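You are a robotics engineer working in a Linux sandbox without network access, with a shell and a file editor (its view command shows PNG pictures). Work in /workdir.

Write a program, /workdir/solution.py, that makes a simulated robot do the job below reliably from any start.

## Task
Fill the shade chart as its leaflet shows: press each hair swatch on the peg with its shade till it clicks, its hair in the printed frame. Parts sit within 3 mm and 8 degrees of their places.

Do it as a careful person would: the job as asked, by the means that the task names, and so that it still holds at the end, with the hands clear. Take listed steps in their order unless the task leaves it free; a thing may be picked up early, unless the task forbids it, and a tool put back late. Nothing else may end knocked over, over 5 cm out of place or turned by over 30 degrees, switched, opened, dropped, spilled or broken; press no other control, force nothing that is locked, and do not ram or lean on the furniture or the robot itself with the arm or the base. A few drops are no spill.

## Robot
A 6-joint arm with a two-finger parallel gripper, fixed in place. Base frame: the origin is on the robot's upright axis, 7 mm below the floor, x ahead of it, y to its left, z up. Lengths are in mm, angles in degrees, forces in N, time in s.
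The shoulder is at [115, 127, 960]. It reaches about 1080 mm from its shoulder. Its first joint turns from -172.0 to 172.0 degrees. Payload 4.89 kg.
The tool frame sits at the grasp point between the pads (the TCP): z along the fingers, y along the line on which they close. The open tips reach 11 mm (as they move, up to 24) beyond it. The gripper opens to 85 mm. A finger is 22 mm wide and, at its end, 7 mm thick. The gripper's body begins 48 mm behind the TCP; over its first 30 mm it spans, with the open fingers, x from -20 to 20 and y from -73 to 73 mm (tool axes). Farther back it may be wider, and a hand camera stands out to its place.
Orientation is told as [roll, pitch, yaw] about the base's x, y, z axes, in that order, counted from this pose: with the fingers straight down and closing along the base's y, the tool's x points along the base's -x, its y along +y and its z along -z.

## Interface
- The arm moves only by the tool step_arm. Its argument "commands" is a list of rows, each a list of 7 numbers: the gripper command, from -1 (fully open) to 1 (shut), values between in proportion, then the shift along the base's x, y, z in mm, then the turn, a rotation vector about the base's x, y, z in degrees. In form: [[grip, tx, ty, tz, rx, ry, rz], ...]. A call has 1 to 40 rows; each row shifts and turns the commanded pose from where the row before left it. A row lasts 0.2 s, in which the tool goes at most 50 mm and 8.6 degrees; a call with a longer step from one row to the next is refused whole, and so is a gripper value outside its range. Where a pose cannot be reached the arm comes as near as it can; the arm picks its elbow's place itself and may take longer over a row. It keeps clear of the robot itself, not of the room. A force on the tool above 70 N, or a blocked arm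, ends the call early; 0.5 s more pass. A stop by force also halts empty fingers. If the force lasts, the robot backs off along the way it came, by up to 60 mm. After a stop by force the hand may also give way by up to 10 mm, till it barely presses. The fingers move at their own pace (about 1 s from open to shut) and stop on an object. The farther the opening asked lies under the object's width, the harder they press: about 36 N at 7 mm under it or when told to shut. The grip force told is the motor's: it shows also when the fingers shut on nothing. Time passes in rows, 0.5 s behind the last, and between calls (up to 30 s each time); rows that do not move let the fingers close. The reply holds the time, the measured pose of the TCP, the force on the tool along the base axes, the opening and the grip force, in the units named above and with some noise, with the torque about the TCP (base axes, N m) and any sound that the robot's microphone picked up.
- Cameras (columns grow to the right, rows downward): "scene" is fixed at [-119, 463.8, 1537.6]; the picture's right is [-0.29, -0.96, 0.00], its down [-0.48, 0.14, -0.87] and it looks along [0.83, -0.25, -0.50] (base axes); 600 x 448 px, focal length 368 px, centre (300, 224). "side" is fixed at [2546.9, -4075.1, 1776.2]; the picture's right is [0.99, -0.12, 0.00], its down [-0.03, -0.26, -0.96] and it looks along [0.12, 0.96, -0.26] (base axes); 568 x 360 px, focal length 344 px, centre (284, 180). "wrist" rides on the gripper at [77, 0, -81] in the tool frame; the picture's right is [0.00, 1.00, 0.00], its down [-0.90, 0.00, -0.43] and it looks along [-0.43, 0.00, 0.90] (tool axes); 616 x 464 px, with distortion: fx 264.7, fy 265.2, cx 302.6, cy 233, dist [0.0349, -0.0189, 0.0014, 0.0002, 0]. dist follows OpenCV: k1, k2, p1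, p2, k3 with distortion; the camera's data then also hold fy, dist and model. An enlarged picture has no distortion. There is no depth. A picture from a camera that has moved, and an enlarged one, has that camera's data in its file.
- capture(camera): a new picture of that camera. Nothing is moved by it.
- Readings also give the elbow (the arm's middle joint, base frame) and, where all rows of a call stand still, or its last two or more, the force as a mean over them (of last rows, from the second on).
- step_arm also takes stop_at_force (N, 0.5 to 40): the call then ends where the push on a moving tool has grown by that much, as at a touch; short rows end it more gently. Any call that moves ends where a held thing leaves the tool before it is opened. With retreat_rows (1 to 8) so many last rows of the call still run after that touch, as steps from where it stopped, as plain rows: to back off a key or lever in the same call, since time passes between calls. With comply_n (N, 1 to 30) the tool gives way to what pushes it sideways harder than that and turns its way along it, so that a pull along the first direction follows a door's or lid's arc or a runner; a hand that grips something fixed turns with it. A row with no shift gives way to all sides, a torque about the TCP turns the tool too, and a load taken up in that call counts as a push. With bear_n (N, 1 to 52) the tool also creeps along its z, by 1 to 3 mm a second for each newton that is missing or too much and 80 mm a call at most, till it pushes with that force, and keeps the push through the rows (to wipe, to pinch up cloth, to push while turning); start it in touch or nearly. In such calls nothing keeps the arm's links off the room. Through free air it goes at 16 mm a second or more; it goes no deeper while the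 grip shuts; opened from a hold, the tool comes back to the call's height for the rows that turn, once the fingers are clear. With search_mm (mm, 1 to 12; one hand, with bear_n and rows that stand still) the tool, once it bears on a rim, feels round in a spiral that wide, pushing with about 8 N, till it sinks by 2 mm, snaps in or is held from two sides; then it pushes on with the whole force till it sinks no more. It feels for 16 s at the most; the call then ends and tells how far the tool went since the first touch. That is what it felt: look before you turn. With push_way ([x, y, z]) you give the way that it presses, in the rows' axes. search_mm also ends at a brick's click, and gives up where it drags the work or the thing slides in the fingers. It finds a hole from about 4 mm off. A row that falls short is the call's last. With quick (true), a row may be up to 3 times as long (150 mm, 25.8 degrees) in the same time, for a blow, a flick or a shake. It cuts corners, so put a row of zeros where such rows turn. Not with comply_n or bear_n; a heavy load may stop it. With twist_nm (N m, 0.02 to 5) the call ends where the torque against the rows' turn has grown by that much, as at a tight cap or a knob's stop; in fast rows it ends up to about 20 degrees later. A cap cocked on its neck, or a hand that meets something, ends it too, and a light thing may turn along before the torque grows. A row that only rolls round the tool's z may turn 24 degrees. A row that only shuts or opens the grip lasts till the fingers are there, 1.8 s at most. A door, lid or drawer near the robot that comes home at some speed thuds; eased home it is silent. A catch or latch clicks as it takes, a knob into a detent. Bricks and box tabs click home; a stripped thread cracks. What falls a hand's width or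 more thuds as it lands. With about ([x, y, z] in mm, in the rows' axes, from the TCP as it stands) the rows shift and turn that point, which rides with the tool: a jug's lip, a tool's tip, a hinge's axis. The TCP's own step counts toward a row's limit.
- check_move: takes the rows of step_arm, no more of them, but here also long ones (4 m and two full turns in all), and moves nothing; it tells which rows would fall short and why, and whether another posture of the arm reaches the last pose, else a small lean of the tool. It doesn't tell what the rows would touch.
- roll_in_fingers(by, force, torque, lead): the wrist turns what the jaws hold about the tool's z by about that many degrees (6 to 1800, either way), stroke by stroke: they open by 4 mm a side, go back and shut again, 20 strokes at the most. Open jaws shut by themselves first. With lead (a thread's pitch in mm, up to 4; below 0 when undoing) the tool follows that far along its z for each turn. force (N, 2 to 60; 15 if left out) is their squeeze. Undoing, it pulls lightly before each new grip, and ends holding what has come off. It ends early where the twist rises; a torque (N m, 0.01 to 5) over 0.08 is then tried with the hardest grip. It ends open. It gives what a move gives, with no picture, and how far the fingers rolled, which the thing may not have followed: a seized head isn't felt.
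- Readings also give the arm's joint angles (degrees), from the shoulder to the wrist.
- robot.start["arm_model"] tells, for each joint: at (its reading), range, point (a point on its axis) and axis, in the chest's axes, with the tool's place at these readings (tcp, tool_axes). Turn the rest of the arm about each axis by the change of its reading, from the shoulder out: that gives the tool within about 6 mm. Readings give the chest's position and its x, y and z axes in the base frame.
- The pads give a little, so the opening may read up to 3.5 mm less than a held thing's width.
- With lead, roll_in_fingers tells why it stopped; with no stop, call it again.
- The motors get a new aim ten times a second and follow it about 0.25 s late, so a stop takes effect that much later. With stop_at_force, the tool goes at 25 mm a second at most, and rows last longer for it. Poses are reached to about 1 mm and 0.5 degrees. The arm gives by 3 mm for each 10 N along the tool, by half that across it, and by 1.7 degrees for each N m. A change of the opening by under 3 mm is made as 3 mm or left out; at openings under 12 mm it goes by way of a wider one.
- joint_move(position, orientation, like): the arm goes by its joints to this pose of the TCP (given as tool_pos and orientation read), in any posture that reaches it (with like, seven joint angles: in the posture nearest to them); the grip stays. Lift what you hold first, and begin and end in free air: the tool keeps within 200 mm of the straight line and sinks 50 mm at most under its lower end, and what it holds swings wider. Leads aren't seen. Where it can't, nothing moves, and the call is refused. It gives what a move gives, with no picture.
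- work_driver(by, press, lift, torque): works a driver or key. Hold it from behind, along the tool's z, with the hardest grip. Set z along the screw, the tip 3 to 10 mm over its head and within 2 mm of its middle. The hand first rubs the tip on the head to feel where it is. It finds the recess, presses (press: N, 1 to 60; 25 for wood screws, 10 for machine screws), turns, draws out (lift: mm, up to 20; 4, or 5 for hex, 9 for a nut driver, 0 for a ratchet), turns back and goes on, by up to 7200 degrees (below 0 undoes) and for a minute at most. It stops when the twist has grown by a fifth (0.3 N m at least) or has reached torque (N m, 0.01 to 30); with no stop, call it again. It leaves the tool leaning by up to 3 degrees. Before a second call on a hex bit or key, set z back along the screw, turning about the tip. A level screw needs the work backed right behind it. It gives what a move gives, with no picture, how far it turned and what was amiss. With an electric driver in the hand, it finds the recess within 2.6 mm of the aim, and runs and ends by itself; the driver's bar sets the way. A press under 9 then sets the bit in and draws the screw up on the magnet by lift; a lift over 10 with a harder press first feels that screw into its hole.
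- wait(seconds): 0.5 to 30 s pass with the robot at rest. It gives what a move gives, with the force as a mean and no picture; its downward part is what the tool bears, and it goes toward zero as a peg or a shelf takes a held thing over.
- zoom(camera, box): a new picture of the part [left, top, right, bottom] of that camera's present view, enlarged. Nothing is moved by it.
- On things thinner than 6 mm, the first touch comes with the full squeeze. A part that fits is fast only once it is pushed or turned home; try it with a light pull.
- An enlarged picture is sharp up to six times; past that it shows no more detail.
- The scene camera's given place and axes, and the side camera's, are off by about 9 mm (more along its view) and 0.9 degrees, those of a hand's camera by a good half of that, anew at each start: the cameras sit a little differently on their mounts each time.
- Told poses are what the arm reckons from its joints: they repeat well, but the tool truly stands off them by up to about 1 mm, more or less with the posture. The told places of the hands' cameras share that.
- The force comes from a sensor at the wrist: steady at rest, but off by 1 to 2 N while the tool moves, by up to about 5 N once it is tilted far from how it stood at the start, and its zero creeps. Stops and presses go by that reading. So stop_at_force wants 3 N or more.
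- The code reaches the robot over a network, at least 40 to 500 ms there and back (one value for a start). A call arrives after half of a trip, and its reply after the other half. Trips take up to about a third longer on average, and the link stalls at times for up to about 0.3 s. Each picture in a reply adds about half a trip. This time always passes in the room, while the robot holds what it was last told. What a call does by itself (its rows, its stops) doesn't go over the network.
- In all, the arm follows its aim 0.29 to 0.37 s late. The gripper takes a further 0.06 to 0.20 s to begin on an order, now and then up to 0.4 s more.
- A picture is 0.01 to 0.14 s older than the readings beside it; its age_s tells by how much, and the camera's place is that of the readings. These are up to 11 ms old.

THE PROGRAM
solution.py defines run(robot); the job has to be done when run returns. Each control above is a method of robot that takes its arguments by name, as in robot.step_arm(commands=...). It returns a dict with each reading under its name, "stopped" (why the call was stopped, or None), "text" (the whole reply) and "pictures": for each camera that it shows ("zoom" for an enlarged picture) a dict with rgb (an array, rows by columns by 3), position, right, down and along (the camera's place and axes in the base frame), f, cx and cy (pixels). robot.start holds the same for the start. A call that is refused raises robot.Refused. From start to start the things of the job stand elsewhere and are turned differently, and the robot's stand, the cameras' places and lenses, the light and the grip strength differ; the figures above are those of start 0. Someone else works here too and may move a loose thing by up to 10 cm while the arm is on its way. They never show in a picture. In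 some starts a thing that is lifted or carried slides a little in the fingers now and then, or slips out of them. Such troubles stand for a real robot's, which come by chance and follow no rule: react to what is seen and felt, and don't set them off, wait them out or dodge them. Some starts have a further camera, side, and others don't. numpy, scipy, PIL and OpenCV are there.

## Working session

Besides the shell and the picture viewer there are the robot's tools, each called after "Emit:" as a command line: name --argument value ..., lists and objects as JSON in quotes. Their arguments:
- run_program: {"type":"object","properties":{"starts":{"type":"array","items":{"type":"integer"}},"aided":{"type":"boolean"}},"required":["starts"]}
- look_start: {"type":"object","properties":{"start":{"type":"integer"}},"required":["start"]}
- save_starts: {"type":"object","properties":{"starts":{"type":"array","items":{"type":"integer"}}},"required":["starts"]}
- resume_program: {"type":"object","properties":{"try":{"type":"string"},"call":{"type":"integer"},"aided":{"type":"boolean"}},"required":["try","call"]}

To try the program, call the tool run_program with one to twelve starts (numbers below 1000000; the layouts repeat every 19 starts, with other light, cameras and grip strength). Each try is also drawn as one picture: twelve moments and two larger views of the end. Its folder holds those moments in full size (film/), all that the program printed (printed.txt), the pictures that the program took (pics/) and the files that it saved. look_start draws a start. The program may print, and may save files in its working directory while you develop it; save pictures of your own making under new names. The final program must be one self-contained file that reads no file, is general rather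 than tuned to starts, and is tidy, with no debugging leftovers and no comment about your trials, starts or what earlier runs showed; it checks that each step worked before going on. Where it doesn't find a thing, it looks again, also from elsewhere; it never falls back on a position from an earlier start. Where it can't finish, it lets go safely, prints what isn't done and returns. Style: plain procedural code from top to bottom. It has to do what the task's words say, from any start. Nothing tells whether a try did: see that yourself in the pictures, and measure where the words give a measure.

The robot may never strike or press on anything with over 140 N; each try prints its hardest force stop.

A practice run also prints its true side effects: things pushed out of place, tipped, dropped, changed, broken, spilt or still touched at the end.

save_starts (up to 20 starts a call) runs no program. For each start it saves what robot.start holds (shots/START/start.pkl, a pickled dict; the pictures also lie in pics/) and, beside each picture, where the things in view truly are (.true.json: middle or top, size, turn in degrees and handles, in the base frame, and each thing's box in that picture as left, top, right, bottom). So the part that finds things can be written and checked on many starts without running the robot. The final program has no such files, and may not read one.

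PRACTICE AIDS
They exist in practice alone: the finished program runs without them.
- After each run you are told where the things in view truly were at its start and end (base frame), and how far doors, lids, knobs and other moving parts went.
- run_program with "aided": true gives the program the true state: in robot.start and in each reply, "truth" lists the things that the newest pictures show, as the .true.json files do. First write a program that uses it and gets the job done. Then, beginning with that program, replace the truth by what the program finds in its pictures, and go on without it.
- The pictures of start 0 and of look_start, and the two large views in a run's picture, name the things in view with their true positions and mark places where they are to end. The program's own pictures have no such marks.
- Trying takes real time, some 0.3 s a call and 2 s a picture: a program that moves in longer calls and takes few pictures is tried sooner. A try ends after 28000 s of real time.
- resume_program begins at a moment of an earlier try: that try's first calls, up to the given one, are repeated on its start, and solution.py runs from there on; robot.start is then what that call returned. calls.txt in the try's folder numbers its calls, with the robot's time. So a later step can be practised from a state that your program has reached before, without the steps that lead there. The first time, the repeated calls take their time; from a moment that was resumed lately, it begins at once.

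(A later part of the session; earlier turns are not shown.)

```bash
cd /workdir && sed -n 421,880p solution.py
```

```text
    offset = offsets[6:-6][pick[1]] + step * np.clip(fraction, -0.5, 0.5)
    return SimpleNamespace(points=points, on_block=on_block, pixels=pixels + across * offset[:, None],
                           normals=unit(along)[:, ::-1] * (1, -1) / scale, weight=np.minimum(merit[pick] / 0.15, 1.0))


def outline_misfits(view, swatch, outline):
    return ((project(view, to_base(swatch, outline.points)) - outline.pixels) * outline.normals).sum(axis=1)


def outline_shares(views, swatch):
    """The shares of the block's and of the hair's outline that show just where a pose has them."""
    found, on_block = [], []
    for view in views:
        outline = find_outline(view, swatch, 0.8)
        tolerance = max(0.6, 0.8 / pixels_per_mm(view, swatch[0]))
        found.append((np.abs(outline_misfits(view, swatch, outline)) < tolerance) & (outline.weight > 0.3))
        on_block.append(outline.on_block)
    found, on_block = np.concatenate(found), np.concatenate(on_block)
    return [found[part].sum() / max(part.sum(), 10) for part in (on_block, ~on_block)]


def fit_swatch(views, guess, stiffness, passes=(4.0, 3.0, 1.5, 0.8)):
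    """Fit a swatch to its outline. The stiffness matrix resists its shifts and turns, in its own axes.

    Returns the pose and the share of the outline that was found.
    """
    step = np.zeros(6)
    for within in passes:
        outlines = [find_outline(view, nudged(guess, step), within) for view in views]
        weight = np.concatenate([outline.weight for outline in outlines])

        def misfits(x):
            pose = nudged(guess, x)
            return np.concatenate([outline_misfits(view, pose, outline) for view, outline in zip(views, outlines)])

        start = misfits(step)
        slopes = np.column_stack([(misfits(step + 0.01 * axis) - start) / 0.01 for axis in np.eye(6)])
        start -= slopes @ step
        for _ in range(6):
            trust = weight / (1 + ((start + slopes @ step) * 4 / within) ** 2)
            step = np.linalg.solve((slopes.T * trust) @ slopes + stiffness, -(slopes.T * trust) @ start)
    return nudged(guess, step), np.mean(outline_shares(views, nudged(guess, step)))


def shade_features(colours):
    """Hue, saturation and lightness of colours that are given as a share of the background's."""
    red, green, blue = np.moveaxis(np.log(np.asarray(colours) + 0.03), -1, 0)
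    a, b = red - green, (red + green - 2 * blue) / np.sqrt(3)
    return np.degrees(np.arctan2(b, a)), np.hypot(a, b), np.maximum(np.maximum(red, green), blue)


def shade_gap(colours, shade):
    """How unlike a shade the colours are; hair of that shade mostly stays under 1."""
    hue, saturation, lightness = shade_features(colours)
    own_hue, own_saturation, own_lightness = shade_features(CHIP_COLOURS[shade])
    across = np.radians(wrap(hue - own_hue)) * min(own_saturation, 0.4) * np.minimum(saturation / 0.15, 1.0)
    return np.sqrt((across / 0.07) ** 2 + ((saturation - own_saturation) / (0.05 + 0.3 * own_saturation)) ** 2
                   + ((lightness - own_lightness - 0.25) / 0.45) ** 2)


def plain_colour(colours):
    """The colour of the plain grey or white surface among the given colours."""
    colours = colours.reshape(-1, 3) + 1.0
    colours = colours[colours.sum(axis=1) >= np.percentile(colours.sum(axis=1), 30)]
    return np.median(colours[np.argsort(np.ptp(np.log(colours), axis=1))[:1 + 2 * len(colours) // 3]], axis=0)


def table_colours(view, board, points):
    """The picture's colours at a 2-D array of points, with the chart painted over in the table's grey."""
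    colours = colours_at(view, points)
    outside = (np.abs(to_local(board, points)[..., :2]) - BOARD_HALF).max(axis=-1)
    seen = ~np.isnan(colours[..., 0])
    white, table = seen & (outside < -22), seen & (outside > 5)
    if white.sum() > 100:
        colours[~table] = TABLE_GREY * plain_colour(colours[white])
    else:
        colours[~table] = plain_colour(colours[table] if table.any() else view.rgb)
    return colours


def hair_shade(view, board, swatch):
    """The shade of the hair at a swatch's pose, or None."""
    hair = colours_at(view, to_base(swatch, HAIR_MIDDLE + grid(np.arange(-3.0, 4.0), np.arange(-14.0, 8.0))))
    if np.isnan(hair).mean() > 0.5:
        return None
    around = to_base(swatch, HAIR_MIDDLE) + grid(*[np.arange(-45.0, 46.0, 3.0)] * 2)
    colour = np.nanmedian(hair, axis=(0, 1)) / plain_colour(table_colours(view, board, around))
    shade = min(CHIP_COLOURS, key=lambda name: shade_gap(colour, name))
    return shade if shade_gap(colour, shade) < 2.2 else None


def hair_stencil(angle, width):
    """A filter, in cells of 2 mm, that answers to a hair of this half width."""
    local = grid(*[np.arange(-34.0, 35.0, 2.0)] * 2) @ turn(UP * angle)
    core = np.maximum(1 - (local[..., 0] / 27) ** 4 - (local[..., 1] / (0.8 * width)) ** 2, 0)
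    margin = np.hypot(local[..., 0] / 29, local[..., 1] / (width + 1)) < 1
    ring = (np.hypot(local[..., 0] / 34, local[..., 1] / (width + 8.5)) < 1) & ~margin
    return (core / core.sum() - ring / ring.sum()).astype(np.float32)


def spot_hairs(view, board, near, radius, shade):
    """The places within a radius of a point that look like hair of a shade, as (score, middle, bearing)."""
    points = near + grid(*[np.arange(-radius - 40.0, radius + 41.0, 2.0)] * 2)
    soft = blurred(view, 0.7 * pixels_per_mm(view, near))
    grey = cv2.medianBlur(table_colours(soft, board, points).astype(np.uint8), 41) + 0.5
    likeness = np.nan_to_num(np.clip(2.0 - 1.2 * shade_gap(colours_at(soft, points) / grey, shade), 0, 1))
    kinds = [(angle, width) for angle in range(0, 180, 6) for width in (11.5, 7.0)]
    scores = np.array([cv2.filter2D(likeness.astype(np.float32), -1, hair_stencil(*kind)) for kind in kinds])
    best = scores.max(axis=0) * (np.abs(points - near).max(axis=2) <= radius)
    spots = []
    while best.max() > 0.4 and len(spots) < 8:
        row, column = np.unravel_index(best.argmax(), best.shape)
        spots.append((best[row, column], points[row, column], kinds[scores[:, row, column].argmax()][0]))
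        best[np.linalg.norm(points - points[row, column], axis=2) < 30] = 0
    return spots


def swatch_pose(middle, angle, dip, roll):
    """A swatch with its hair's middle at a point: headed at an angle, its hair dipping, rolled about its length."""
    axes = turn(UP * (angle - 90)) @ turn([dip, 0, 0]) @ turn([0, roll, 0])
    return middle - axes @ HAIR_MIDDLE, axes


def resting_pose(middle, angle, roll, level):
    """A swatch that lies on a level with its hair's middle over a point."""
    swatch = swatch_pose(middle, angle, np.interp(abs(roll), (0, 90, 180), (2, 3, 10)), roll)
    return shifted(swatch, UP * (level - to_base(swatch, box_points(BLOCK_BOX))[:, 2].min()))


def fit_level(view, guess):
    """Fit a swatch that may only slide and turn on its level."""
    upward = np.outer(guess[1][2], guess[1][2])
    sideways = np.eye(3) - upward
    return fit_swatch([view], guess, block_diag(30 * upward + 0.01 * sideways, 0.003 * upward + 30 * sideways))


def best_first(fits):
    return sorted(fits, key=lambda fit: -fit[1])


def fit_resting(view, middle, angle, level, rolls=(0,)):
    """The best fit of a swatch that lies on a level, either way round, with its hair over a point."""
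    return best_first(fit_level(view, resting_pose(middle, angle + way, roll, level))
                      for way in (0, 180, -8, 172, 8, 188) for roll in rolls)[0]


def fit_any_pose(views, middle, angle):
    """The best fit to two views of a swatch that lies any way up, with its hair's middle near a point."""
    loose = np.diag([0.01, 0.01, 0.01, 0.002, 0.002, 0.002])
    rough = best_first(fit_swatch(views, swatch_pose(middle, angle + way, dip, roll), loose, (6.0, 4.0, 2.0))
                       for way in (0, 180) for dip in (-18, 3, 24) for roll in range(0, 360, 45))
    guesses = [nudged(pose, [0, 0, 0, 0, roll, 0]) for pose, _ in rough[:4] for roll in range(0, 360, 90)]
    return best_first(fit_swatch(views, guess, loose, (4.0, 3.0, 2.0, 1.5, 0.8)) for guess in guesses)[0]


# ---------------------------------------------------------------- moving

def arm_posture(pose):
    """How far the arm stretches for a tool pose, and the angles of its first and last joints."""
    position, axes = pose
    wrist = position - TOOL_LENGTH * axes[:, 2] - ARM_ROOT
    first = bearing(wrist) - np.degrees(np.arcsin(min(1.0, WRIST_SIDE / np.hypot(*wrist[:2]))))
    side = heading(first + 90)
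    link = unit(np.cross(axes[:, 2], side))
    stretch = np.linalg.norm(wrist - WRIST_LINK * link - WRIST_SIDE * side)
    return stretch, first, np.degrees(np.arctan2(axes[:, 1] @ link, -axes[:, 0] @ link))


def outward(point):
    return unit((point - ARM_ROOT) * (1, 1, 0))


def within_reach(pose):
    """The pose, drawn toward the robot as far as it has to be."""
    for _ in range(300):
        if arm_posture(pose)[0] <= MAX_STRETCH + 3:
            break
        pose = shifted(pose, -outward(pose[0]))
    return pose


def tool_axes(yaw, lean=(0, 0, 0)):
    return turn(lean) @ turn(UP * yaw) @ FINGERS_DOWN


def yaw_and_lean(axes):
    pivot = np.cross(-UP, axes[:, 2])
    lean = unit(pivot) * np.degrees(np.arctan2(np.linalg.norm(pivot), -axes[2, 2]))
    return bearing(-turn(-lean) @ axes[:, 0]), lean


def tool_pose(job):
    axes = Rotation.from_euler("xyz", job.reading["orientation"], degrees=True).as_matrix() @ FINGERS_DOWN
    return np.array(job.reading["tool_pos"]), axes


def path_between(start, goal, stride):
    """The poses from start to goal, one to a row, turning the way round that the last joint allows."""
    (yaw_a, lean_a), (yaw_b, lean_b) = yaw_and_lean(start[1]), yaw_and_lean(goal[1])
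    (_, first_a, last_a), (_, first_b, last_b) = arm_posture(start), arm_posture(goal)
    swing = (first_b - last_b) - (first_a - last_a)
    swing += wrap(yaw_b - yaw_a - swing)
    rows = 1 + int(max(np.linalg.norm(goal[0] - start[0]) / stride,
                       np.hypot(swing, np.linalg.norm(lean_b - lean_a)) / 7.0))
    between = [within_reach((start[0] + t * (goal[0] - start[0]),
                             tool_axes(yaw_a + t * swing, lean_a + t * (lean_b - lean_a))))
               for t in np.arange(1, rows) / rows]
    return [start, *between, goal]


def send(job, steps, **options):
    """Run rows of shifts and turns at the present opening. Returns whether all of them ran."""
    grip = 1.0 - 2.0 * job.opening / FULL_OPENING
    rows = [[float(value) for value in (grip, *step)] for step in steps]
    for first in range(0, len(rows), 40):
        job.reading = job.robot.step_arm(commands=rows[first:first + 40], **options)
        for sound in re.findall(r"\b(snap|pop)\b", job.reading["text"]):
            job.clicked = sound == "snap"
        if job.reading["stopped"]:
            return False
    return True


def follow(job, path, **options):
    return send(job, [[*(b[0] - a[0]), *turn_vector(b[1] @ a[1].T)] for a, b in zip(path, path[1:])], **options)


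def move(job, goal, stride=40.0, **options):
    return follow(job, path_between(tool_pose(job), goal, stride), **options)


def set_opening(job, opening):
    job.opening = opening
    send(job, [np.zeros(6)])


# ---------------------------------------------------------------- keeping clear

def seat_pose(job, shade):
    return nudged(job.board, [*(PEGS[job.shades.index(shade)] + UP * BLOCK_HALF[2]), 0, 0, 0])


def level_under(job, point):
    on_board = (np.abs(to_local(job.board, point)[:2]) < BOARD_HALF).all()
    return job.table + BOARD_THICKNESS * on_board


@cache
def finger_points(opening):
    tip = 24.0 - FINGER_LINK + np.sqrt(FINGER_LINK ** 2 - (opening / 2 - 5.9) ** 2)
    finger = box_points([(-11, opening / 2, -20), (11, opening / 2 + 7.5, tip)], 5)
    return np.vstack([finger, finger * (1, -1, 1)])


@cache
def gripper_points():
    return np.vstack([box_points(box, 25) for box in HAND_BOXES])


def hand_points(tool):
    """Points on the hand behind the fingers and on the forearm's end."""
    side = heading(arm_posture(tool)[1] + 90)
    forearm = to_base(tool, -TOOL_LENGTH * UP) - WRIST_LINK * unit(np.cross(tool[1][:, 2], side)) - WRIST_SIDE * side
    return np.vstack([to_base(tool, gripper_points()), circle(forearm - 45 * UP, 60)])


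def leaflet_gaps(job, points):
    """How far each point lies from the wedge that the leaflet and its prop take up."""
    if job.leaflet is None:
        return np.full(len(points), np.inf)
    local = to_local(job.leaflet, points)
    return np.maximum(box_gaps(LEAFLET_SIZE * [[-0.5, 0, -1], [0.5, 1, 1]], local),
                      local @ turn([LEAFLET_SLOPE, 0, 0])[:, 2])


def swatch_gap(swatch, points):
    local = to_local(swatch, points)
    return min(box_gaps(BLOCK_BOX, local).min(), box_gaps(HAIR_BOX, local).min())


def loose_gap(job, points):
    """The least distance of the points from the chart, its pegs and the swatches; ample ones count as 30 mm."""
    points = points[points[:, 2] < job.table + 80]
    if not len(points):
        return 30.0
    on_board = to_local(job.board, points)
    swatches = [*job.loose.values(), *(seat_pose(job, shade) for shade in job.seated)]
    near = [swatch for swatch in swatches if np.abs(points - swatch[0]).max(axis=1).min() < 90]
    return min(30.0, box_gaps(BOARD_BOX, on_board).min(), box_gaps(PEG_BOX, on_board[:, None] - PEGS).min(),
               *(swatch_gap(swatch, points) for swatch in near))


def raised(pose, points, level):
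    """The pose, raised as far as brings the points above a level."""
    return shifted(pose, UP * max(level - points[:, 2].min(), 0.0))


def travel(job, goal):
    """Go to a pose above the loose things, round or over the leaflet if that is in the way."""
    start = tool_pose(job)
    low_parts = finger_points(job.opening)
    detours = [(60, 0), (120, 0), (180, 0)]
    if job.held:
        low_parts = np.vstack([low_parts, to_base(job.held, box_points(SWATCH_BOX))])
    else:
        detours += [(120, 180), (-500, 340)]

    def gap(path):
        return min(leaflet_gaps(job, np.vstack([hand_points(tool), to_base(tool, low_parts)])).min() for tool in path)

    def aside(pose, ahead, above):
        back = job.leaflet[1][:, 1] * max(to_local(job.leaflet, pose[0])[1] + ahead, 0)
        return within_reach(raised(shifted(pose, -back), pose[0][None], job.table + above))

    best = path_between(start, goal, 40.0)
    for detour in detours:
        if gap(best) >= min(30.0, gap([start, goal]) - 2.0):
            break
        stops = [start, aside(start, *detour), aside(goal, *detour), goal]
        path = [start] + [pose for a, b in zip(stops, stops[1:]) for pose in path_between(a, b, 40.0)[1:]]
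        best = max(best, path, key=gap)
    return follow(job, best)


# ---------------------------------------------------------------- looking

def vantage(point, distance, swing=0.0, tip=0.0):
    """A tool pose from which the camera sees a point well clear of the fingers.

    The tool is swung from facing outward and tipped forward, and leans outward as far as its reach needs.
    """
    for lean in range(0, 60, 2):
        axes = tool_axes(bearing(outward(point)) + swing, lean * np.cross(outward(point), UP)) @ turn([0, -tip, 0])
        pose = point - axes @ (CAMERA_PLACE + distance * CLEAR_SIGHT), axes
        if arm_posture(pose)[0] < MAX_STRETCH - 15:
            break
    return pose


def look(job, points=None):
    """A picture from the hand camera, enlarged to just hold the points if any are given."""
    lens = job.robot.start["pictures"]["wrist"]
    size = np.array(lens["rgb"].shape[1::-1])
    low, high = np.zeros(2), size
    if points is not None:
        wide = SimpleNamespace(camera=nudged(joined(tool_pose(job), job.camera), job.mount),
                               f=lens["f"], centre=np.array([lens["cx"], lens["cy"]]))
        pixels = np.clip(project(wide, points), 0, size)
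        half = size / 2 * np.clip((np.ptp(pixels, axis=0) / size).max(), 0.2, 1.0)
        middle = np.clip((pixels.min(axis=0) + pixels.max(axis=0)) / 2, half, size - half)
        low, high = middle - half, middle + half
    reply = job.robot.zoom(camera="wrist", box=[round(value) for value in (*low, *high)])
    return make_view(reply["pictures"]["zoom"], job.mount)


def look_at(job, swatch):
    return look(job, to_base(swatch, box_points(SWATCH_BOX + [[-12, -12, 0], [12, 12, 0]])))


def go_to_see(job, point, distance, swing=0.0, tip=0.0):
    """Go to a vantage of a point; farther off where the hand would be near the leaflet, or low far from the chart."""
    for extra in range(0, 300, 25):
        tool = vantage(point, distance + extra, swing, tip)
        hand = np.vstack([hand_points(tool), to_base(tool, finger_points(job.opening))])
        afield = np.linalg.norm((hand - job.board[0])[:, :2], axis=1) > WORK_RADIUS
        if leaflet_gaps(job, hand).min() > 30 and (hand[afield, 2] > job.table + 300).all():
            break
    return travel(job, tool)


# ---------------------------------------------------------------- finding things

def find_board(job):
    """Look round from high up until the chart shows. Returns whether it did."""
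    tool = tool_pose(job)
    move(job, within_reach(raised(tool, tool[0][None], job.table + 380)))
    for radius, level in ((720, 0), (560, 0), (900, 0), (720, -70), (720, 70)):
        for angle in (50, 10, 90, -30):
            point = np.append((ARM_ROOT + radius * heading(angle))[:2], job.table + level + BOARD_THICKNESS)
            move(job, vantage(point, 510))
            board, score = spot_board(look(job), point, 400, range(0, 360, 5))
            if score > 0.55:
                move(job, vantage(board[0], 480))
                view = look(job, circle(board[0], 260))
                board, score = spot_board(view, board[0], 100, range(0, 360, 3))
                board, lines = fit_board(view, board)
                if score > 0.65 and len(lines[0]) > 60:
                    job.board, job.table = board, board[0][2] - BOARD_THICKNESS
                    return True
    return False


def calibrate(job):
    """View the chart from all sides, for the camera's true mount, the chart's pose and its shades."""
    sightings = []
    for distance, swing, tip in ((260, -80, -15), (240, -60, 20), (260, 0, 0), (240, 60, 20), (260, 80, -15)):
        move(job, vantage(job.board[0], distance, swing, tip))
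        view = look(job, to_base(job.board, box_points(BOARD_BOX)))
        board, _ = spot_board(view, job.board[0], 30, [bearing(job.board[1][:, 0])])
        _, lines = fit_board(view, board)
        if len(lines[0]) > 60:
            sightings.append((view, lines))
    if len(sightings) < 4:
        return False
    mount, board, misfit = solve_mount(sightings, job.board)
    shades, colour_gap = read_shades([view for view, _ in sightings], board)
    if misfit > 0.4 or colour_gap > 0.3:
        return False
    job.mount, job.board, job.table, job.shades = mount, board, board[0][2] - BOARD_THICKNESS, shades
    return True


def track_board(job, view, guess):
    """Update the chart's pose from a view of some of its frames. Returns whether they showed near the guess."""
    board, (marks, _, normals) = fit_board(view, guess)
    if len(marks) < 14 or np.linalg.eigvalsh(normals.T @ normals)[0] < 3:
        return False
    job.board = np.append(board[0][:2], job.board[0][2]), turn(UP * bearing(board[1][:, 0]))
    return True


def locate_board(job):
    """Find the chart anew round its last place. Returns whether it was there."""
    for swing in (0, 40, -40):
        go_to_see(job, job.board[0], 450, swing)
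        view = look(job, circle(job.board[0], 300))
        guess, score = spot_board(view, job.board[0], 150, range(0, 360, 2), job.seated)
        if score > 0.6 and track_board(job, look(job, to_base(guess, box_points(BOARD_BOX))), guess):
            return True
    return False


def find_leaflet(job):
    """Find the leaflet that stands behind the chart, so that the hand can keep clear of it."""
    for swing in (0, 25, -25, 60, -60):
        ahead = heading(bearing(outward(job.board[0])) + swing)
        left = np.cross(UP, ahead)
        middle = job.board[0] + 200 * ahead + 110 * UP
        views = []
        for side in (60, -60):
            move(job, within_reach(shifted(vantage(middle, 430, swing, 20), side * left)))
            views.append(look(job, [middle + 330 * left, middle - 330 * left]))
        job.leaflet = fit_leaflet(stereo_points(views), job.table)
        if job.leaflet:
            return


def table_parts(job):
    """The middles of the parts of the table that are searched, those round the chart first."""
    rings = [(260, angle) for angle in range(60, 301, 60)] + [(0, 0)] + [(480, angle) for angle in range(330, 0, -43)]
    points = [job.board[0] + radius * heading(bearing(outward(job.board[0])) + angle) for radius, angle in rings]
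    return [point for point in points if 380 < np.hypot(*(point - ARM_ROOT)[:2]) < 1150]


def likely_hairs(job, view, shade, near, radius, rolls):
    """Up to two (middle, bearing) pairs near a point where a view seems to show hair of a shade, likeliest first."""
    hairs = []
    for likeness, middle, angle in spot_hairs(view, job.board, np.append(near[:2], job.table + 10), radius, shade):
        printed = leaflet_gaps(job, np.linspace(middle, view.camera[0], 80)).min() < -10
        if not printed and hair_shade(view, job.board, swatch_pose(middle, angle, 0, 0)) == shade:
```

```bash
cd /workdir && sed -n 881,1330p solution.py
```

```text
            _, score = fit_resting(view, middle, angle, level_under(job, middle), rolls)
            hairs.append(((middle, angle), likeness + score))
    return [hair for hair, merit in best_first(hairs)[:2] if merit > 1.1]


def note_swatches(job, shades, near, radius):
    """Note the swatches of these shades that lie face up on the table within a radius of a point."""
    wide = look(job, circle(near, radius + 20))
    for shade in shades:
        for middle, angle in likely_hairs(job, wide, shade, near, radius, (0,)):
            close = look(job, circle(middle, 55))
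            swatch, score = fit_resting(close, middle, angle, job.table)
            on_table = level_under(job, swatch[0]) == job.table
            if score > 0.8 and on_table and hair_shade(close, job.board, swatch) == shade:
                job.loose[shade] = swatch
                break


def survey(job):
    """Look over the table part by part until all swatches are known."""
    for point in table_parts(job):
        missing = [shade for shade in job.shades if shade not in job.loose]
        if missing:
            go_to_see(job, point, 480)
            note_swatches(job, missing, point, 220)


def inspect(job, shade, middle, swing):
    """The pose of the swatch whose hair seems to be at a point, from a close look from two sides; or None."""
    views, pixels, headings = [], [], []
    for side in (-50, 50):
        go_to_see(job, middle, 230, swing + side, 15)
        views.append(look(job, circle(middle, 65)))
        spots = spot_hairs(views[-1], job.board, middle, 24, shade)
        if not spots:
            return None
        _, spot, angle = spots[0]
        pixels.append(project(views[-1], spot))
        headings.append(heading(2 * angle))
    middle = triangulate(views, pixels)[0]
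    if not -15 < middle[2] - job.table < 60:
        return None
    swatch, score = fit_any_pose(views, middle, bearing(sum(headings)) / 2)
    plausible = score > 0.68 and 6 < swatch[0][2] - job.table < 60
    return swatch if plausible and shade in [hair_shade(view, job.board, swatch) for view in views] else None


def search_for(job, shade):
    """The pose of a swatch that may lie any way up, or None. Looks where it was last seen, then all over the table."""
    looks = [(job.last_seen[shade], 330, 150, swing) for swing in (0, 40, -40) if shade in job.last_seen]
    for point, distance, radius, swing in looks + [(point, 480, 220, 20) for point in table_parts(job)]:
        point = np.append(point[:2], job.table)
        go_to_see(job, point, distance, swing)
        view = look(job, circle(point, radius + 20))
        for middle, _ in likely_hairs(job, view, shade, point, radius, (0, 90, -90)):
            swatch = inspect(job, shade, np.append(middle[:2], level_under(job, middle) + 10), swing)
            if swatch:
                return swatch
    return None


# ---------------------------------------------------------------- planning

def roll_of(swatch):
    """The side that a swatch lies on most nearly: 0 is face up, 90 or -90 on its side, -180 face down."""
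    return int(wrap(90 * round(bearing([swatch[1][2, 2], -swatch[1][2, 0]]) / 90)))


def is_on_peg(job, shade, swatch):
    offset = offset_from(seat_pose(job, shade), swatch)
    return np.linalg.norm(offset[:3]) < 5 and np.linalg.norm(offset[3:]) < 8


def carried(job, tool, held):
    """The tool's pose, raised so that the swatch in it clears all that lies about."""
    return raised(tool, to_base(joined(tool, held), box_points(SWATCH_BOX)), job.table + CARRY_HEIGHT)


def can_reach(tools):
    return all(stretch < MAX_STRETCH and abs(last) < MAX_ROLL for stretch, _, last in map(arm_posture, tools))


def can_work_at(job, tool, held):
    return can_reach([tool, carried(job, tool, held)])


def can_press(job, shade, held):
    """Whether a swatch that is held so can go home on its peg, the tool near upright and the fingertips clear."""
    tool = joined(seat_pose(job, shade), inverse(held))
    clearance = to_base(tool, finger_points(24))[:, 2].min() - job.board[0][2]
    return tool[1][2, 2] < -0.94 and clearance > 2.6 and can_work_at(job, tool, held)


def room_at(job, tool, opening):
    """How much room the hand has at a pose, to shut from an opening too, as a share of what is ample."""
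    fingers = to_base(tool, np.vstack([finger_points(opening), finger_points(26 if opening > 26 else 20)]))
    room = min(loose_gap(job, fingers) / 3, leaflet_gaps(job, fingers).min() / 10, 1.0)
    if room <= 0:
        return room
    hand = hand_points(tool)
    return min(room, (loose_gap(job, hand) - 3) / 10, (leaflet_gaps(job, hand).min() - 3) / 20,
               (hand[:, 2].min() - job.table - 3) / 15)


def grasp_style(pitch=0, roll=0, spin=0, rise=0, along=0, opening=WORK_OPENING):
    """A way to take a swatch: the tool's angles, how far above and beyond the block's middle, and the opening."""
    return SimpleNamespace(pitch=pitch, roll=roll, spin=spin, rise=rise, along=along, opening=opening)


def grasp_styles(on_side):
    """All ways to take a swatch, each with a cost for how awkward it is; the plainest first."""
    if on_side:
        holds = [(spin, rise, along, 18) for spin in (0, 8, -8, 180)
                 for rise, along in ((10, 0), (14, 0), (10, 10), (10, -10), (0, -34))]
    else:
        holds = [(spin, rise, along, 24) for spin in (0, 8, -8, 180)
                 for rise, along in ((1.5, 0), (4.5, 0), (8, 0), (10.5, 0), (1.5, 10), (1.5, -10), (8, 10), (8, -10), (0, -34))]
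        holds += [(90, 10.5, 0, 18), (-90, 10.5, 0, 18)]
    styles = []
    for pitch, roll, (spin, rise, along, width), play in product(PITCHES, range(-30, 31, 5), holds, (12, 6)):
        lean = abs(pitch) + 1.5 * abs(roll)
        if lean <= 40 or (rise, along) == holds[0][1:3]:
            cost = lean + min(abs(spin), 9) + 12 - play + rise + abs(along) + rise * abs(along) / 8
            styles.append((cost, grasp_style(pitch, roll, spin, rise, along, width + play)))
    return sorted(styles, key=lambda entry: entry[0])


def grasp_pose(job, swatch, style):
    """The tool's pose for taking a swatch, the swatch's pose in the shut hand, and how far the shutting turns it."""
    across = swatch[1] @ turn([0, -roll_of(swatch), 0])[:, 0]
    angles = bearing(across) + 90 + style.spin, style.roll, -style.pitch
    axes = Rotation.from_euler("ZXY", angles, degrees=True).as_matrix() @ FINGERS_DOWN
    tool = to_base(swatch, [0, style.along, 0]) - (GRASP_DEPTH + style.rise) * axes[:, 2], axes
    tool = raised(tool, to_base(tool, finger_points(style.opening)), level_under(job, tool[0]) + TIP_CLEARANCE)
    position, own = joined(inverse(tool), swatch)
    gripped = own[:, np.abs(own[1]).argmax()]
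    squaring = np.degrees(np.cross(gripped, [0, np.sign(gripped[1]), 0]))
    return tool, (position * (1, 0, 1), turn(squaring) @ own), np.linalg.norm(squaring)


def choose_grasp(job, shade, swatch, failed):
    """The best way to take a swatch, or None. With a direct grasp it can also be pressed on its peg."""
    least, best = np.inf, None
    for cost, style in grasp_styles(abs(roll_of(swatch)) == 90):
        if cost >= least:
            break
        tool, held, skew = grasp_pose(job, swatch, style)
        if skew > 21 or not can_work_at(job, tool, held):
            continue
        square = style.roll == style.along == 0 and abs(style.spin) < 90 and abs(swatch[1][2, 0]) < 0.1
        style.direct = square and style.rise < 10 and can_press(job, shade, held)
        cost += skew + 25 * (not style.direct) + 15 * failed.count((abs(style.spin) == 90, style.along))
        if cost < least:
            room = min(room_at(job, tool, style.opening),
                       swatch_gap(swatch, to_base(tool, finger_points(style.opening))) / 3)
            if room > 0.1 and cost + 50 * (1 - room) < least:
                least, best = cost + 50 * (1 - room), style
    return best


def turning_arc(job, swatch):
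    """The tool's poses for a quarter turn of a swatch about its block's width, starting over the hair."""
    return [grasp_pose(job, swatch, grasp_style(pitch, rise=10))[0] for pitch in np.linspace(38, -52, 16)]


def turning_room(job, swatch):
    ends = turning_arc(job, swatch)[::5]
    return min(room_at(job, tool, WORK_OPENING) for tool in ends) if can_reach(ends) else 0.0


def table_spots(job):
    """Points of the table that lie between the chart and the swatches, and so safely within its edges."""
    middles = [to_base(swatch, SWATCH_BOX.mean(axis=0)) for swatch in job.loose.values()]
    hull = cv2.convexHull(np.float32([*middles, *to_base(job.board, box_points(BOARD_BOX))])[:, :2].copy())
    points = to_base(job.board, grid(*[np.arange(-400.0, 401.0, 25.0)] * 2, -BOARD_THICKNESS)).reshape(-1, 3)
    return [point for point in points if cv2.pointPolygonTest(hull, point[:2], True) > -10]


def rest_room(job, spot, angle, face_down):
    """How much room there is to work on a swatch that lies on a spot of the table."""
    flat = resting_pose(spot, angle, 0, job.table)
    room = (loose_gap(job, to_base(flat, box_points(SWATCH_BOX, 12))) - 8) / 22
    if room <= 0:
        return room
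    if face_down:
        return min(room, *(turning_room(job, shifted(flat, out * outward(spot))) for out in (0, 20)))
    tool, held, _ = grasp_pose(job, flat, grasp_style())
    return min(room, room_at(job, tool, WORK_OPENING)) * can_work_at(job, shifted(tool, 20 * outward(spot)), held)


def choose_rest(job, roll, opening):
    """The tool's pose for laying the held swatch, so rolled, on a free and handy spot of the table; or None."""
    options = []
    free = [spot for spot in job.spots if loose_gap(job, spot[None]) > 20]
    for rest, swing in product(free, range(-180, 180, 20)):
        angle = bearing(outward(rest)) + swing
        spot = rest - 20 * heading(angle)
        tool = joined(resting_pose(spot, angle, roll, job.table + 0.5), inverse(job.held))
        tool = raised(tool, to_base(tool, finger_points(opening)), job.table + 1.5)
        overhang = np.linalg.norm((hand_points(tool) - job.board[0])[:, :2], axis=1).max()
        options.append((overhang + 0.5 * np.linalg.norm(spot - job.reading["tool_pos"]), tool, spot, angle))
    least, best = np.inf, None
    for cost, tool, spot, angle in sorted(options, key=lambda option: option[0]):
        if cost < least and can_work_at(job, tool, job.held):
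            room = min(room_at(job, tool, opening), rest_room(job, spot, angle, abs(roll) == 180))
            if room > 0 and cost + 400 * (1 - room) < least:
                least, best = cost + 400 * (1 - room), tool
    return best


# ---------------------------------------------------------------- handling

def is_holding(job):
    return job.opening == 0 and 7.0 < job.reading["width"] < 30.0


def let_go(job):
    """Open the fingers a little and draw them away."""
    if is_holding(job):
        set_opening(job, round(job.reading["width"]) + RELEASE_PLAY)
    job.held = None
    move(job, within_reach(nudged(tool_pose(job), [0, 0, -30, 0, 0, 0])), 10)
    job.opening = WORK_OPENING
    move(job, within_reach(shifted(tool_pose(job), UP * 35)))


def lift(job):
    return is_holding(job) and move(job, carried(job, tool_pose(job), job.held), 15) and is_holding(job)


def hover_over(job, shade, swatch, style):
    """Go close above a swatch and look at it once more. Returns its pose, or None if it is not there."""
    job.opening = style.opening
    tool = grasp_pose(job, swatch, style)[0]
    behind = min(to_local(tool, to_base(swatch, box_points(SWATCH_BOX)))[:, 0].min() + 15, 0)
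    hover = nudged(tool, [behind, 0, -65, 0, 0, 0])
    if not travel(job, within_reach(raised(hover, to_base(hover, finger_points(style.opening)), job.table + 60))):
        return None
    view = look_at(job, swatch)
    swatch, score = fit_level(view, swatch)
    return swatch if score > 0.6 and hair_shade(view, job.board, swatch) == shade else None


def grip_at(job, tool):
    """Feel forward to a pose and shut the fingers. Returns whether they hold something."""
    if move(job, tool, 4, stop_at_force=6):
        set_opening(job, 0)
    return is_holding(job)


def take(job, swatch, style):
    tool, held, _ = grasp_pose(job, swatch, style)
    if not (move(job, within_reach(nudged(tool, [0, 0, -32, 0, 0, 0])), 20) and grip_at(job, tool)):
        return False
    job.held = shifted(held, to_local(tool_pose(job), tool[0]) * (1, 0, 1))
    return True


def lower_here(job):
    """Bring the held swatch straight down until it touches."""
    tool = tool_pose(job)
    move(job, shifted(tool, UP * (job.table + 20 - tool[0][2])), 3, stop_at_force=4)


def put_aside(job, roll):
    """Bring the held swatch down on a free spot. One that lay on its side is tilted so that it will tip face up."""
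    for lean in (roll * 42 / 90, roll) if abs(roll) == 90 else (roll,):
        tool = choose_rest(job, lean, round(job.reading["width"]) + RELEASE_PLAY)
        if tool:
            if travel(job, carried(job, tool, job.held)) and move(job, shifted(tool, 8 * UP), 5, stop_at_force=4):
                move(job, tool, 2, stop_at_force=4)
            return
    lower_here(job)


def turn_over(job, swatch):
    """Turn a swatch that lies face down: first on to the back of its block, then, with a new grip, face up."""
    arc = turning_arc(job, swatch)
    upright = swatch_pose(swatch[0], bearing(swatch[1][:, 1]), -90, 180)[1]
    standing = np.append(swatch[0][:2], job.table + BLOCK_HALF[1]), upright
    move(job, nudged(arc[0], [0, 0, -32, 0, 0, 0]), 20)
    for stroke in range(2):
        if not (grip_at(job, arc[0]) and follow(job, [tool_pose(job)] + [shifted(pose, 8 * UP) for pose in arc])):
            return
        move(job, shifted(arc[-1], -2 * UP), 1, stop_at_force=4)
        set_opening(job, WORK_OPENING)
        if stroke == 0:
            if fit_level(look_at(job, standing), standing)[1] < 0.55:
                return
            follow(job, [tool_pose(job)] + [nudged(pose, [0, 0, -8, 0, 0, 0]) for pose in arc[::-1]])


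def check_hold(job):
    """Measure how the swatch now sits in the fingers. Returns whether it is still square enough to press on."""
    tool = tool_pose(job)
    taken = joined(tool, job.held)
    view = look_at(job, taken)
    swatch, _ = fit_swatch([view], taken, np.diag([1, 3, 0.3, 0.1, 30, 30]))
    if outline_shares([view], swatch)[1] < 0.55:
        return False
    job.held = joined(inverse(tool), swatch)
    return abs(offset_from(taken, swatch)[3]) < 8


def bring_to_peg(job, shade):
    """Carry the held swatch to just above its peg. Returns whether it got there."""
    for _ in range(2):
        seat = seat_pose(job, shade)
        if not (travel(job, carried(job, joined(seat, inverse(job.held)), job.held)) and check_hold(job)):
            return False
        if track_board(job, look(job, to_base(seat, [[-120, -65, -9], [120, -65, -9], [0, -10, -9]])), job.board):
            axes = tool_pose(job)[1]
            axes = turn(UP * wrap(bearing(job.board[1][:, 0]) - bearing(axes @ job.held[1][:, 0]))) @ axes
            above = seat_pose(job, shade)[0] - axes @ job.held[0] + UP * (PEG_HEIGHT + 1.5)
            move(job, (above, axes), 5, stop_at_force=5)
            return is_holding(job) and np.linalg.norm(job.reading["tool_pos"] - above) < 6
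        if not locate_board(job):
            break
    return False


def height_over_seat(job, shade):
    return joined(tool_pose(job), job.held)[0][2] - seat_pose(job, shade)[0][2]


def push_down(job, depth, force):
    """Go slowly down until the push has grown to a force; the arm then eases off by itself."""
    if move(job, shifted(tool_pose(job), -depth * UP), 2, stop_at_force=force):
        move(job, shifted(tool_pose(job), UP * max(job.reading["contact_force"][2], 0) * ARM_GIVE), 2)


def load_on_hand(job):
    send(job, np.zeros((3, 6)))
    return -job.reading["contact_force"][2]


def press_home(job, shade):
    """Press the held swatch down on its peg. Returns whether it clicked, or else withstands a light pull."""
    job.clicked = False
    free_load = load_on_hand(job)
    push_down(job, height_over_seat(job, shade) + 8, 9)
    if is_holding(job) and not job.clicked and height_over_seat(job, shade) > 3.5:
        send(job, np.zeros((8, 6)), bear_n=15, search_mm=3, push_way=[0, 0, -1])
    for force in (28, 40):
        if is_holding(job) and not job.clicked and height_over_seat(job, shade) < 5.5:
            push_down(job, 28, force)
    if job.clicked:
        return True
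    move(job, shifted(tool_pose(job), 3 * UP), 1.5)
    fast = load_on_hand(job) - free_load > 3.5
    if fast:
        push_down(job, 28, 28)
    return fast


def handle(job, shade, swatch, style):
    """Press the gripped swatch on its peg if the grasp allows it, and else lay it where it can be taken better."""
    if style.direct and lift(job) and bring_to_peg(job, shade) and press_home(job, shade):
        job.pressed.add(shade)
    elif lift(job):
        put_aside(job, roll_of(swatch))


def shows_seated(job, shade):
    """Whether a picture shows the swatch of a shade on its peg, with its hair in the frame."""
    view = look_at(job, seat_pose(job, shade))
    swatch, score = fit_level(view, seat_pose(job, shade))
    return score > 0.6 and is_on_peg(job, shade, swatch) and hair_shade(view, job.board, swatch) == shade


# ---------------------------------------------------------------- the job

def fill_place(job, shade):
    """Get one swatch on its peg. Returns whether it is seen to sit there."""
    failed = []
    for _ in range(10):
        swatch = job.loose.pop(shade, None) or search_for(job, shade)
        if not swatch:
            return False
        job.last_seen[shade] = swatch[0]
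        if shade in job.pressed and locate_board(job) and is_on_peg(job, shade, swatch):
            return True
        job.pressed.discard(shade)
        turning = roll_of(swatch) == -180 and turning_room(job, swatch) > 0 and swatch[0][2] < job.table + 14
        style = grasp_style(38, rise=10) if turning else choose_grasp(job, shade, swatch, failed)
        if not style:
            job.loose[shade] = swatch
            return False
        swatch = hover_over(job, shade, swatch, style)
        if not swatch:
            continue
        if turning:
            turn_over(job, swatch)
            let_go(job)
        elif take(job, swatch, style):
            handle(job, shade, swatch, style)
            job.last_seen[shade] = joined(tool_pose(job), job.held)[0]
            let_go(job)
        else:
            failed.append((abs(style.spin) == 90, style.along))
            let_go(job)
            go_to_see(job, swatch[0], 330)
            note_swatches(job, list(job.loose), swatch[0], 100)
        if shade in job.pressed and shows_seated(job, shade):
            return True
    return False


def fill_places(job):
    for shade in job.shades:
        if shade not in job.seated and fill_place(job, shade):
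            job.seated.add(shade)


def check_chart(job):
    """Look at all the places once more. Returns whether each has its swatch."""
    locate_board(job)
    go_to_see(job, job.board[0], 300)
    job.seated = {shade for shade in job.seated if shows_seated(job, shade)}
    return len(job.seated) == len(job.shades)


def fill_chart(job):
    """Fill the places in the leaflet's order, then go over what is still amiss."""
    fill_places(job)
    for _ in range(2):
        if check_chart(job):
            return
        fill_places(job)


def run(robot):
    job = SimpleNamespace(robot=robot, reading=robot.start, mount=np.zeros(6), opening=WORK_OPENING, table=740.0,
                          leaflet=None, held=None, clicked=False, loose={}, last_seen={}, pressed=set(), seated=set())
    job.camera = joined(inverse(tool_pose(job)), make_view(robot.start["pictures"]["wrist"], job.mount).told)
    try:
        if any(find_board(job) and calibrate(job) for _ in range(3)):
            find_leaflet(job)
            survey(job)
            job.spots = table_spots(job)
            fill_chart(job)
        else:
            print("The chart was not found.")
    except robot.Refused as refusal:
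        print("A call was refused:", refusal)
        if is_holding(job):
            lower_here(job)
        let_go(job)
    missing = [shade for shade in CHIP_COLOURS if shade not in job.seated]
    print("Not done: " + ", ".join(missing) if missing else "The chart is filled.")
```

```bash
cd /workdir && awk 'length>120{print FILENAME": "FNR": "length}' solution.py; python3 -m pyflakes solution.py 2>&1 | head; python3 - <<'E'
import ast,re
s=open('solution.py').read()
t=ast.parse(s)
names=[]
for n in t.body:
    if isinstance(n,ast.FunctionDef): names.append(n.name)
    if isinstance(n,ast.Assign):
        for x in n.targets: names.append(x.id)
    if isinstance(n,(ast.Import,ast.ImportFrom)):
        for a in n.names: names.append(a.asname or a.name)
for n in names:
    c=len(re.findall(r'\b'+n+r'\b',s))
    if c<2: print('unused',n)
for n in ast.walk(t):
    if isinstance(n,ast.FunctionDef):
        used={x.id for x in ast.walk(n) if isinstance(x,ast.Name) and isinstance(x.ctx,ast.Load)}
        for a in n.args.args:
            if a.arg not in used: print('param',n.name,a.arg)
        st={x.id for x in ast.walk(n) if isinstance(x,ast.Name) and isinstance(x.ctx,ast.Store)}
        for v in st-used-{'_'}: print('var',n.name,v)
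E
ls runs | tail -8; ls runs/020_start21 runs/020_start21/pics | head -40; cat src_drop.py; cat src/z_debug.py
```

```text
solution.py: 997: 128
python3.13: No module named pyflakes
019_start31
019_start32
020_start21
020_start24
020_start27
020_start31
020_start36
020_start37
runs/020_start21:
calls.txt
film
film.png
log.pkl
out.txt
pics
printed.txt
solution.py

runs/020_start21/pics:
000_scene.json
000_scene.png
000_side.json
000_side.png
000_wrist.json
000_wrist.png
003_zoom.json
003_zoom.png
006_zoom.json
006_zoom.png
008_zoom.json
008_zoom.png
011_zoom.json
011_zoom.png
013_zoom.json
013_zoom.png
016_zoom.json
016_zoom.png
018_zoom.json
018_zoom.png
021_zoom.json
021_zoom.png
023_zoom.json
023_zoom.png
025_zoom.json
025_zoom.png
026_zoom.json
026_zoom.png
028_zoom.json


# ---- development only: open the fingers on the way, to practise recovery
_rng = np.random.default_rng(int(time.time()))
_dropped = set()
_bring = bring_to_peg
def bring_to_peg(job, shade):
    if shade not in _dropped and _rng.random() < DROP_P:
        _dropped.add(shade)
        goal = carried(job, joined(seat_pose(job, shade), inverse(job.held)), job.held)
        path = path_between(tool_pose(job), goal, 10.0)
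        k = min(len(path) - 1, int(len(path) * _rng.uniform(0.4, 1.2)))
        if travel(job, within_reach(shifted(path[k], _rng.normal(0, 3, 3) * (1, 1, 0)))):
            set_opening(job, 50); set_opening(job, 0)
            _p('    * DROPPED', shade, to_local(job.board, job.reading['tool_pos']), 'call', _calls[0])
            _log['ev'].append(('DROP', (), len(_log['views']) - 1, [], _calls[0]))
        return False
    return _bring(job, shade)


# ---- development log
import pickle, time, sys, traceback
_log = {"views": [], "ev": []}
_out = None
_job = [None]
def _p(*a): print(*a, file=_out, flush=True)
def _tpose(s):
    R = turn(UP * s['yaw']) @ turn([s['tilt'], 0, 0]); return np.array(s['centre']) + R[:, 1] * 25.5, R
_push = push_down
def push_down(job, depth, force):
    z = job.reading['tool_pos'][2]; _push(job, depth, force); _p('    PUSH', force, round(job.reading['tool_pos'][2] - z, 1), job.reading['contact_force'], str(job.reading['stopped'])[:30])
def _near(job, p):
    T = [t for t in job.reading.get('truth') or [] if t['name'] == 'hair swatch']
    return min(T, key=lambda t: np.linalg.norm(t['centre'] - p)) if T else None
def _fmt(x):
    if isinstance(x, tuple) and len(x) == 2 and isinstance(x[1], np.ndarray) and x[1].shape == (3, 3):
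        return f"<{np.round(x[0],1)} y{bearing(x[1][:,1]):.1f} up{np.round(x[1][2],2)}>"
    if isinstance(x, tuple): return '(' + ', '.join(_fmt(y) for y in x) + ')'
    if isinstance(x, SimpleNamespace): return 'view%d' % x.n if hasattr(x, 'rgb') else ('' if hasattr(x, 'robot') else str({k: (round(float(v), 1)) for k, v in vars(x).items() if np.isscalar(v)}))
    if isinstance(x, float): return f"{x:.2f}"
    if isinstance(x, list) and x and isinstance(x[0], SimpleNamespace): return str([_fmt(y) for y in x])
    return str(x)[:70].replace('\n', '')
_stack = []
def _wrap(name, quiet=()):
    f = globals()[name]
    def g(*a, **k):
        t = time.process_time(); _stack.append(name)
        try: r = f(*a, **k)
        finally: _stack.pop()
        if not (_stack and _stack[-1] in quiet):
            _p('  ' * len(_stack) + name, *[_fmt(x) for x in a], '->', _fmt(r), f"[{time.process_time()-t:.1f}s]")
            _log['ev'].append((name, tuple(_stack), len(_log['views']) - 1, [x for x in a if isinstance(x, (tuple, str, np.ndarray, float, int))], r))
        return r
    globals()[name] = g
for _n in "find_board calibrate solve_mount read_shades find_leaflet fit_leaflet survey choose_grasp choose_rest hover_over take lift put_aside track_board bring_to_peg press_home fill_place shows_seated inspect check_hold locate_board note_swatches search_for fit_any_pose turn_over drag_free".split():
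    if _n in globals(): _wrap(_n, ('choose_rest',))
_wrap('fit_resting'); _wrap('fit_level', ('fit_resting',)); _wrap('hair_shade')
_look = look
def look(job, points=None):
    v = _look(job, points); v.n = len(_log['views']); _job[0] = job
    _log['views'].append(SimpleNamespace(**{**vars(v), 'rgb': v.rgb.astype('u1'), 'tool': tool_pose(job), 'held': job.held, 'board': getattr(job, 'board', None), 'where': tuple(_stack), 'truth': _truth[0]}))
    return v
_send = send
def send(job, steps, **o):
    r = _send(job, steps, **o); st = job.reading
    ex = [l for l in st['text'].split('\n') if l.split(':')[0] not in ('time_s','tool_pos','orientation','contact_force','wrist_torque','width','gripper_force','joint angles','elbow','chest position','chest axes',"joints allow a turn about the tool's z of",'mean force')]
    if ex or not r: _p('  ' * len(_stack) + '* call', _calls[0], st['time_s'], st['tool_pos'], st['orientation'], st['contact_force'], st['width'], st['gripper_force'], ex)
    return r
_truth = [None]; _calls = [0]
class _Proxy:
    def __init__(s, r): s.r = r; s.start = r.start; s.Refused = r.Refused
    def __getattr__(s, n):
        def f(**k):
            _calls[0] += 1; r = getattr(s.r, n)(**k); _truth[0] = r.pop('truth', None); return r
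        return f
_run = run
def run(robot):
    global _out
    _out = open('out.txt', 'w'); np.set_printoptions(precision=2, suppress=True, linewidth=170)
    try: _run(_Proxy(robot))
    except Exception: print(traceback.format_exc()[-700:])
    if _job[0]: _log['job'] = {k: v for k, v in vars(_job[0]).items() if k not in ('robot', 'reading')}
    for v in _log['views']: v.rgb = cv2.imencode('.png', v.rgb)[1]
    pickle.dump(_log, open('log.pkl', 'wb'))
```

View /workdir/runs/020_start21/pics/021_zoom.png

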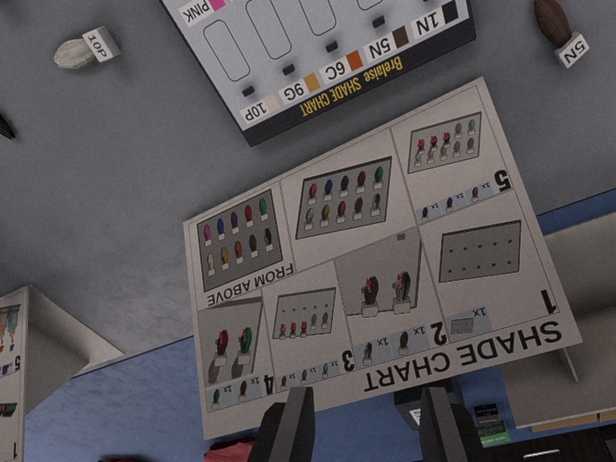

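```bash
cd /workdir && grep -n -B6 -A8 -- "-8.7\]" runs/020_*/out.txt | cut -c1-260 | head -60; cat calls.sh
```

```text
runs/020_start27/out.txt-285-  hover_over  6C <[626.3 688.1 752.6] y163.2 up[-0.    0.03  1.  ]> {'pitch': 0.0, 'roll': 0.0, 'spin': 0.0, 'rise': 1.5, 'along': 0.0, 'opening': 36.0, 'direct': 1.0} -> <[626.8 687.3 752.6] y163.4 up[-0.    0.03  1.  ]> [0.0s]
runs/020_start27/out.txt-286-  take  <[626.8 687.3 752.6] y163.4 up[-0.    0.03  1.  ]> {'pitch': 0.0, 'roll': 0.0, 'spin': 0.0, 'rise': 1.5, 'along': 0.0, 'opening': 36.0, 'direct': 1.0} -> True [0.0s]
runs/020_start27/out.txt-287-  lift  -> True [0.0s]
runs/020_start27/out.txt-288-    check_hold  -> True [0.0s]
runs/020_start27/out.txt-289-    track_board  view45 <[336.5 626.4 757.2] y83.2 up[0. 0. 1.]> -> True [0.0s]
runs/020_start27/out.txt-290-  bring_to_peg  6C -> True [0.1s]
runs/020_start27/out.txt:291:    * call 98 131.8 [344.7, 688.4, 786.0] [-0.1, 1.5, 83.1] [-0.4, -0.7, -8.7] 24.0 36.2 ['heard: snap', "stopped in row 7: the force on the tool changed by as much as was asked; the commanded pose now lies on the row's line, as fa
runs/020_start27/out.txt:292:    PUSH 9 -8.5 [-0.4, -0.7, -8.7] stopped in row 7: the force on
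runs/020_start27/out.txt-293-  press_home  6C -> True [0.0s]
runs/020_start27/out.txt-294-    fit_level view46 <[343.9 687.9 766.2] y83.2 up[0. 0. 1.]> -> (<[344.2 687.7 766.2] y82.9 up[-0.  0.  1.]>, 0.98) [0.0s]
runs/020_start27/out.txt-295-    hair_shade view46 <[336.6 626.3 757.2] y83.2 up[0. 0. 1.]> <[344.2 687.7 766.2] y82.9 up[-0.  0.  1.]> -> 6C [0.0s]
runs/020_start27/out.txt-296-  shows_seated  6C -> True [0.0s]
runs/020_start27/out.txt-297-fill_place  6C -> True [0.2s]
runs/020_start27/out.txt-298-  choose_grasp  9G <[151.2 618.9 752.6] y-106.2 up[-0.    0.03  1.  ]> [] -> {'pitch': 0.0, 'roll': 0.0, 'spin': 8.0, 'rise': 1.5, 'along': 0.0, 'opening': 36.0, 'direct': 1.0} [0.0s]
runs/020_start27/out.txt-299-    fit_level view47 <[151.2 618.9 752.6] y-106.2 up[-0.    0.03  1.  ]> -> (<[150.3 619.  752.6] y-106.1 up[-0.    0.03  1.  ]>, 1.00) [0.0s]
runs/020_start27/out.txt-300-    hair_shade view47 <[336.6 626.3 757.2] y83.2 up[0. 0. 1.]> <[150.3 619.  752.6] y-106.1 up[-0.    0.03  1.  ]> -> 9G [0.0s]
#!/bin/bash
cd /workdir
for d in runs/$1*; do echo -n "$(grep -c 'heard: snap' $d/out.txt)/$(grep -c 'first touch' $d/out.txt) "; done; echo
grep -h "\* call" runs/$1*/out.txt | grep -oE "\['.*\]$|\[\".*\]$" | sed -E 's/-?[0-9.]+/N/g' | sort | uniq -c | sort -rn | cut -c1-150
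grep -h PUSH runs/$1*/out.txt | python3 -c "
import sys,re,numpy as np
A=np.array([[float(x) for x in re.findall(r'-?\d+\.?\d*',l)[:5]]+['None' in l] for l in sys.stdin])
for f in np.unique(A[:,0]): B=A[A[:,0]==f]; print('push',f,len(B),'unstopped',B[:,5].sum(),'dz',np.percentile(B[:,1],[0,50,100]),'Fz',np.percentile(B[:,4],[0,50,100]))"
```

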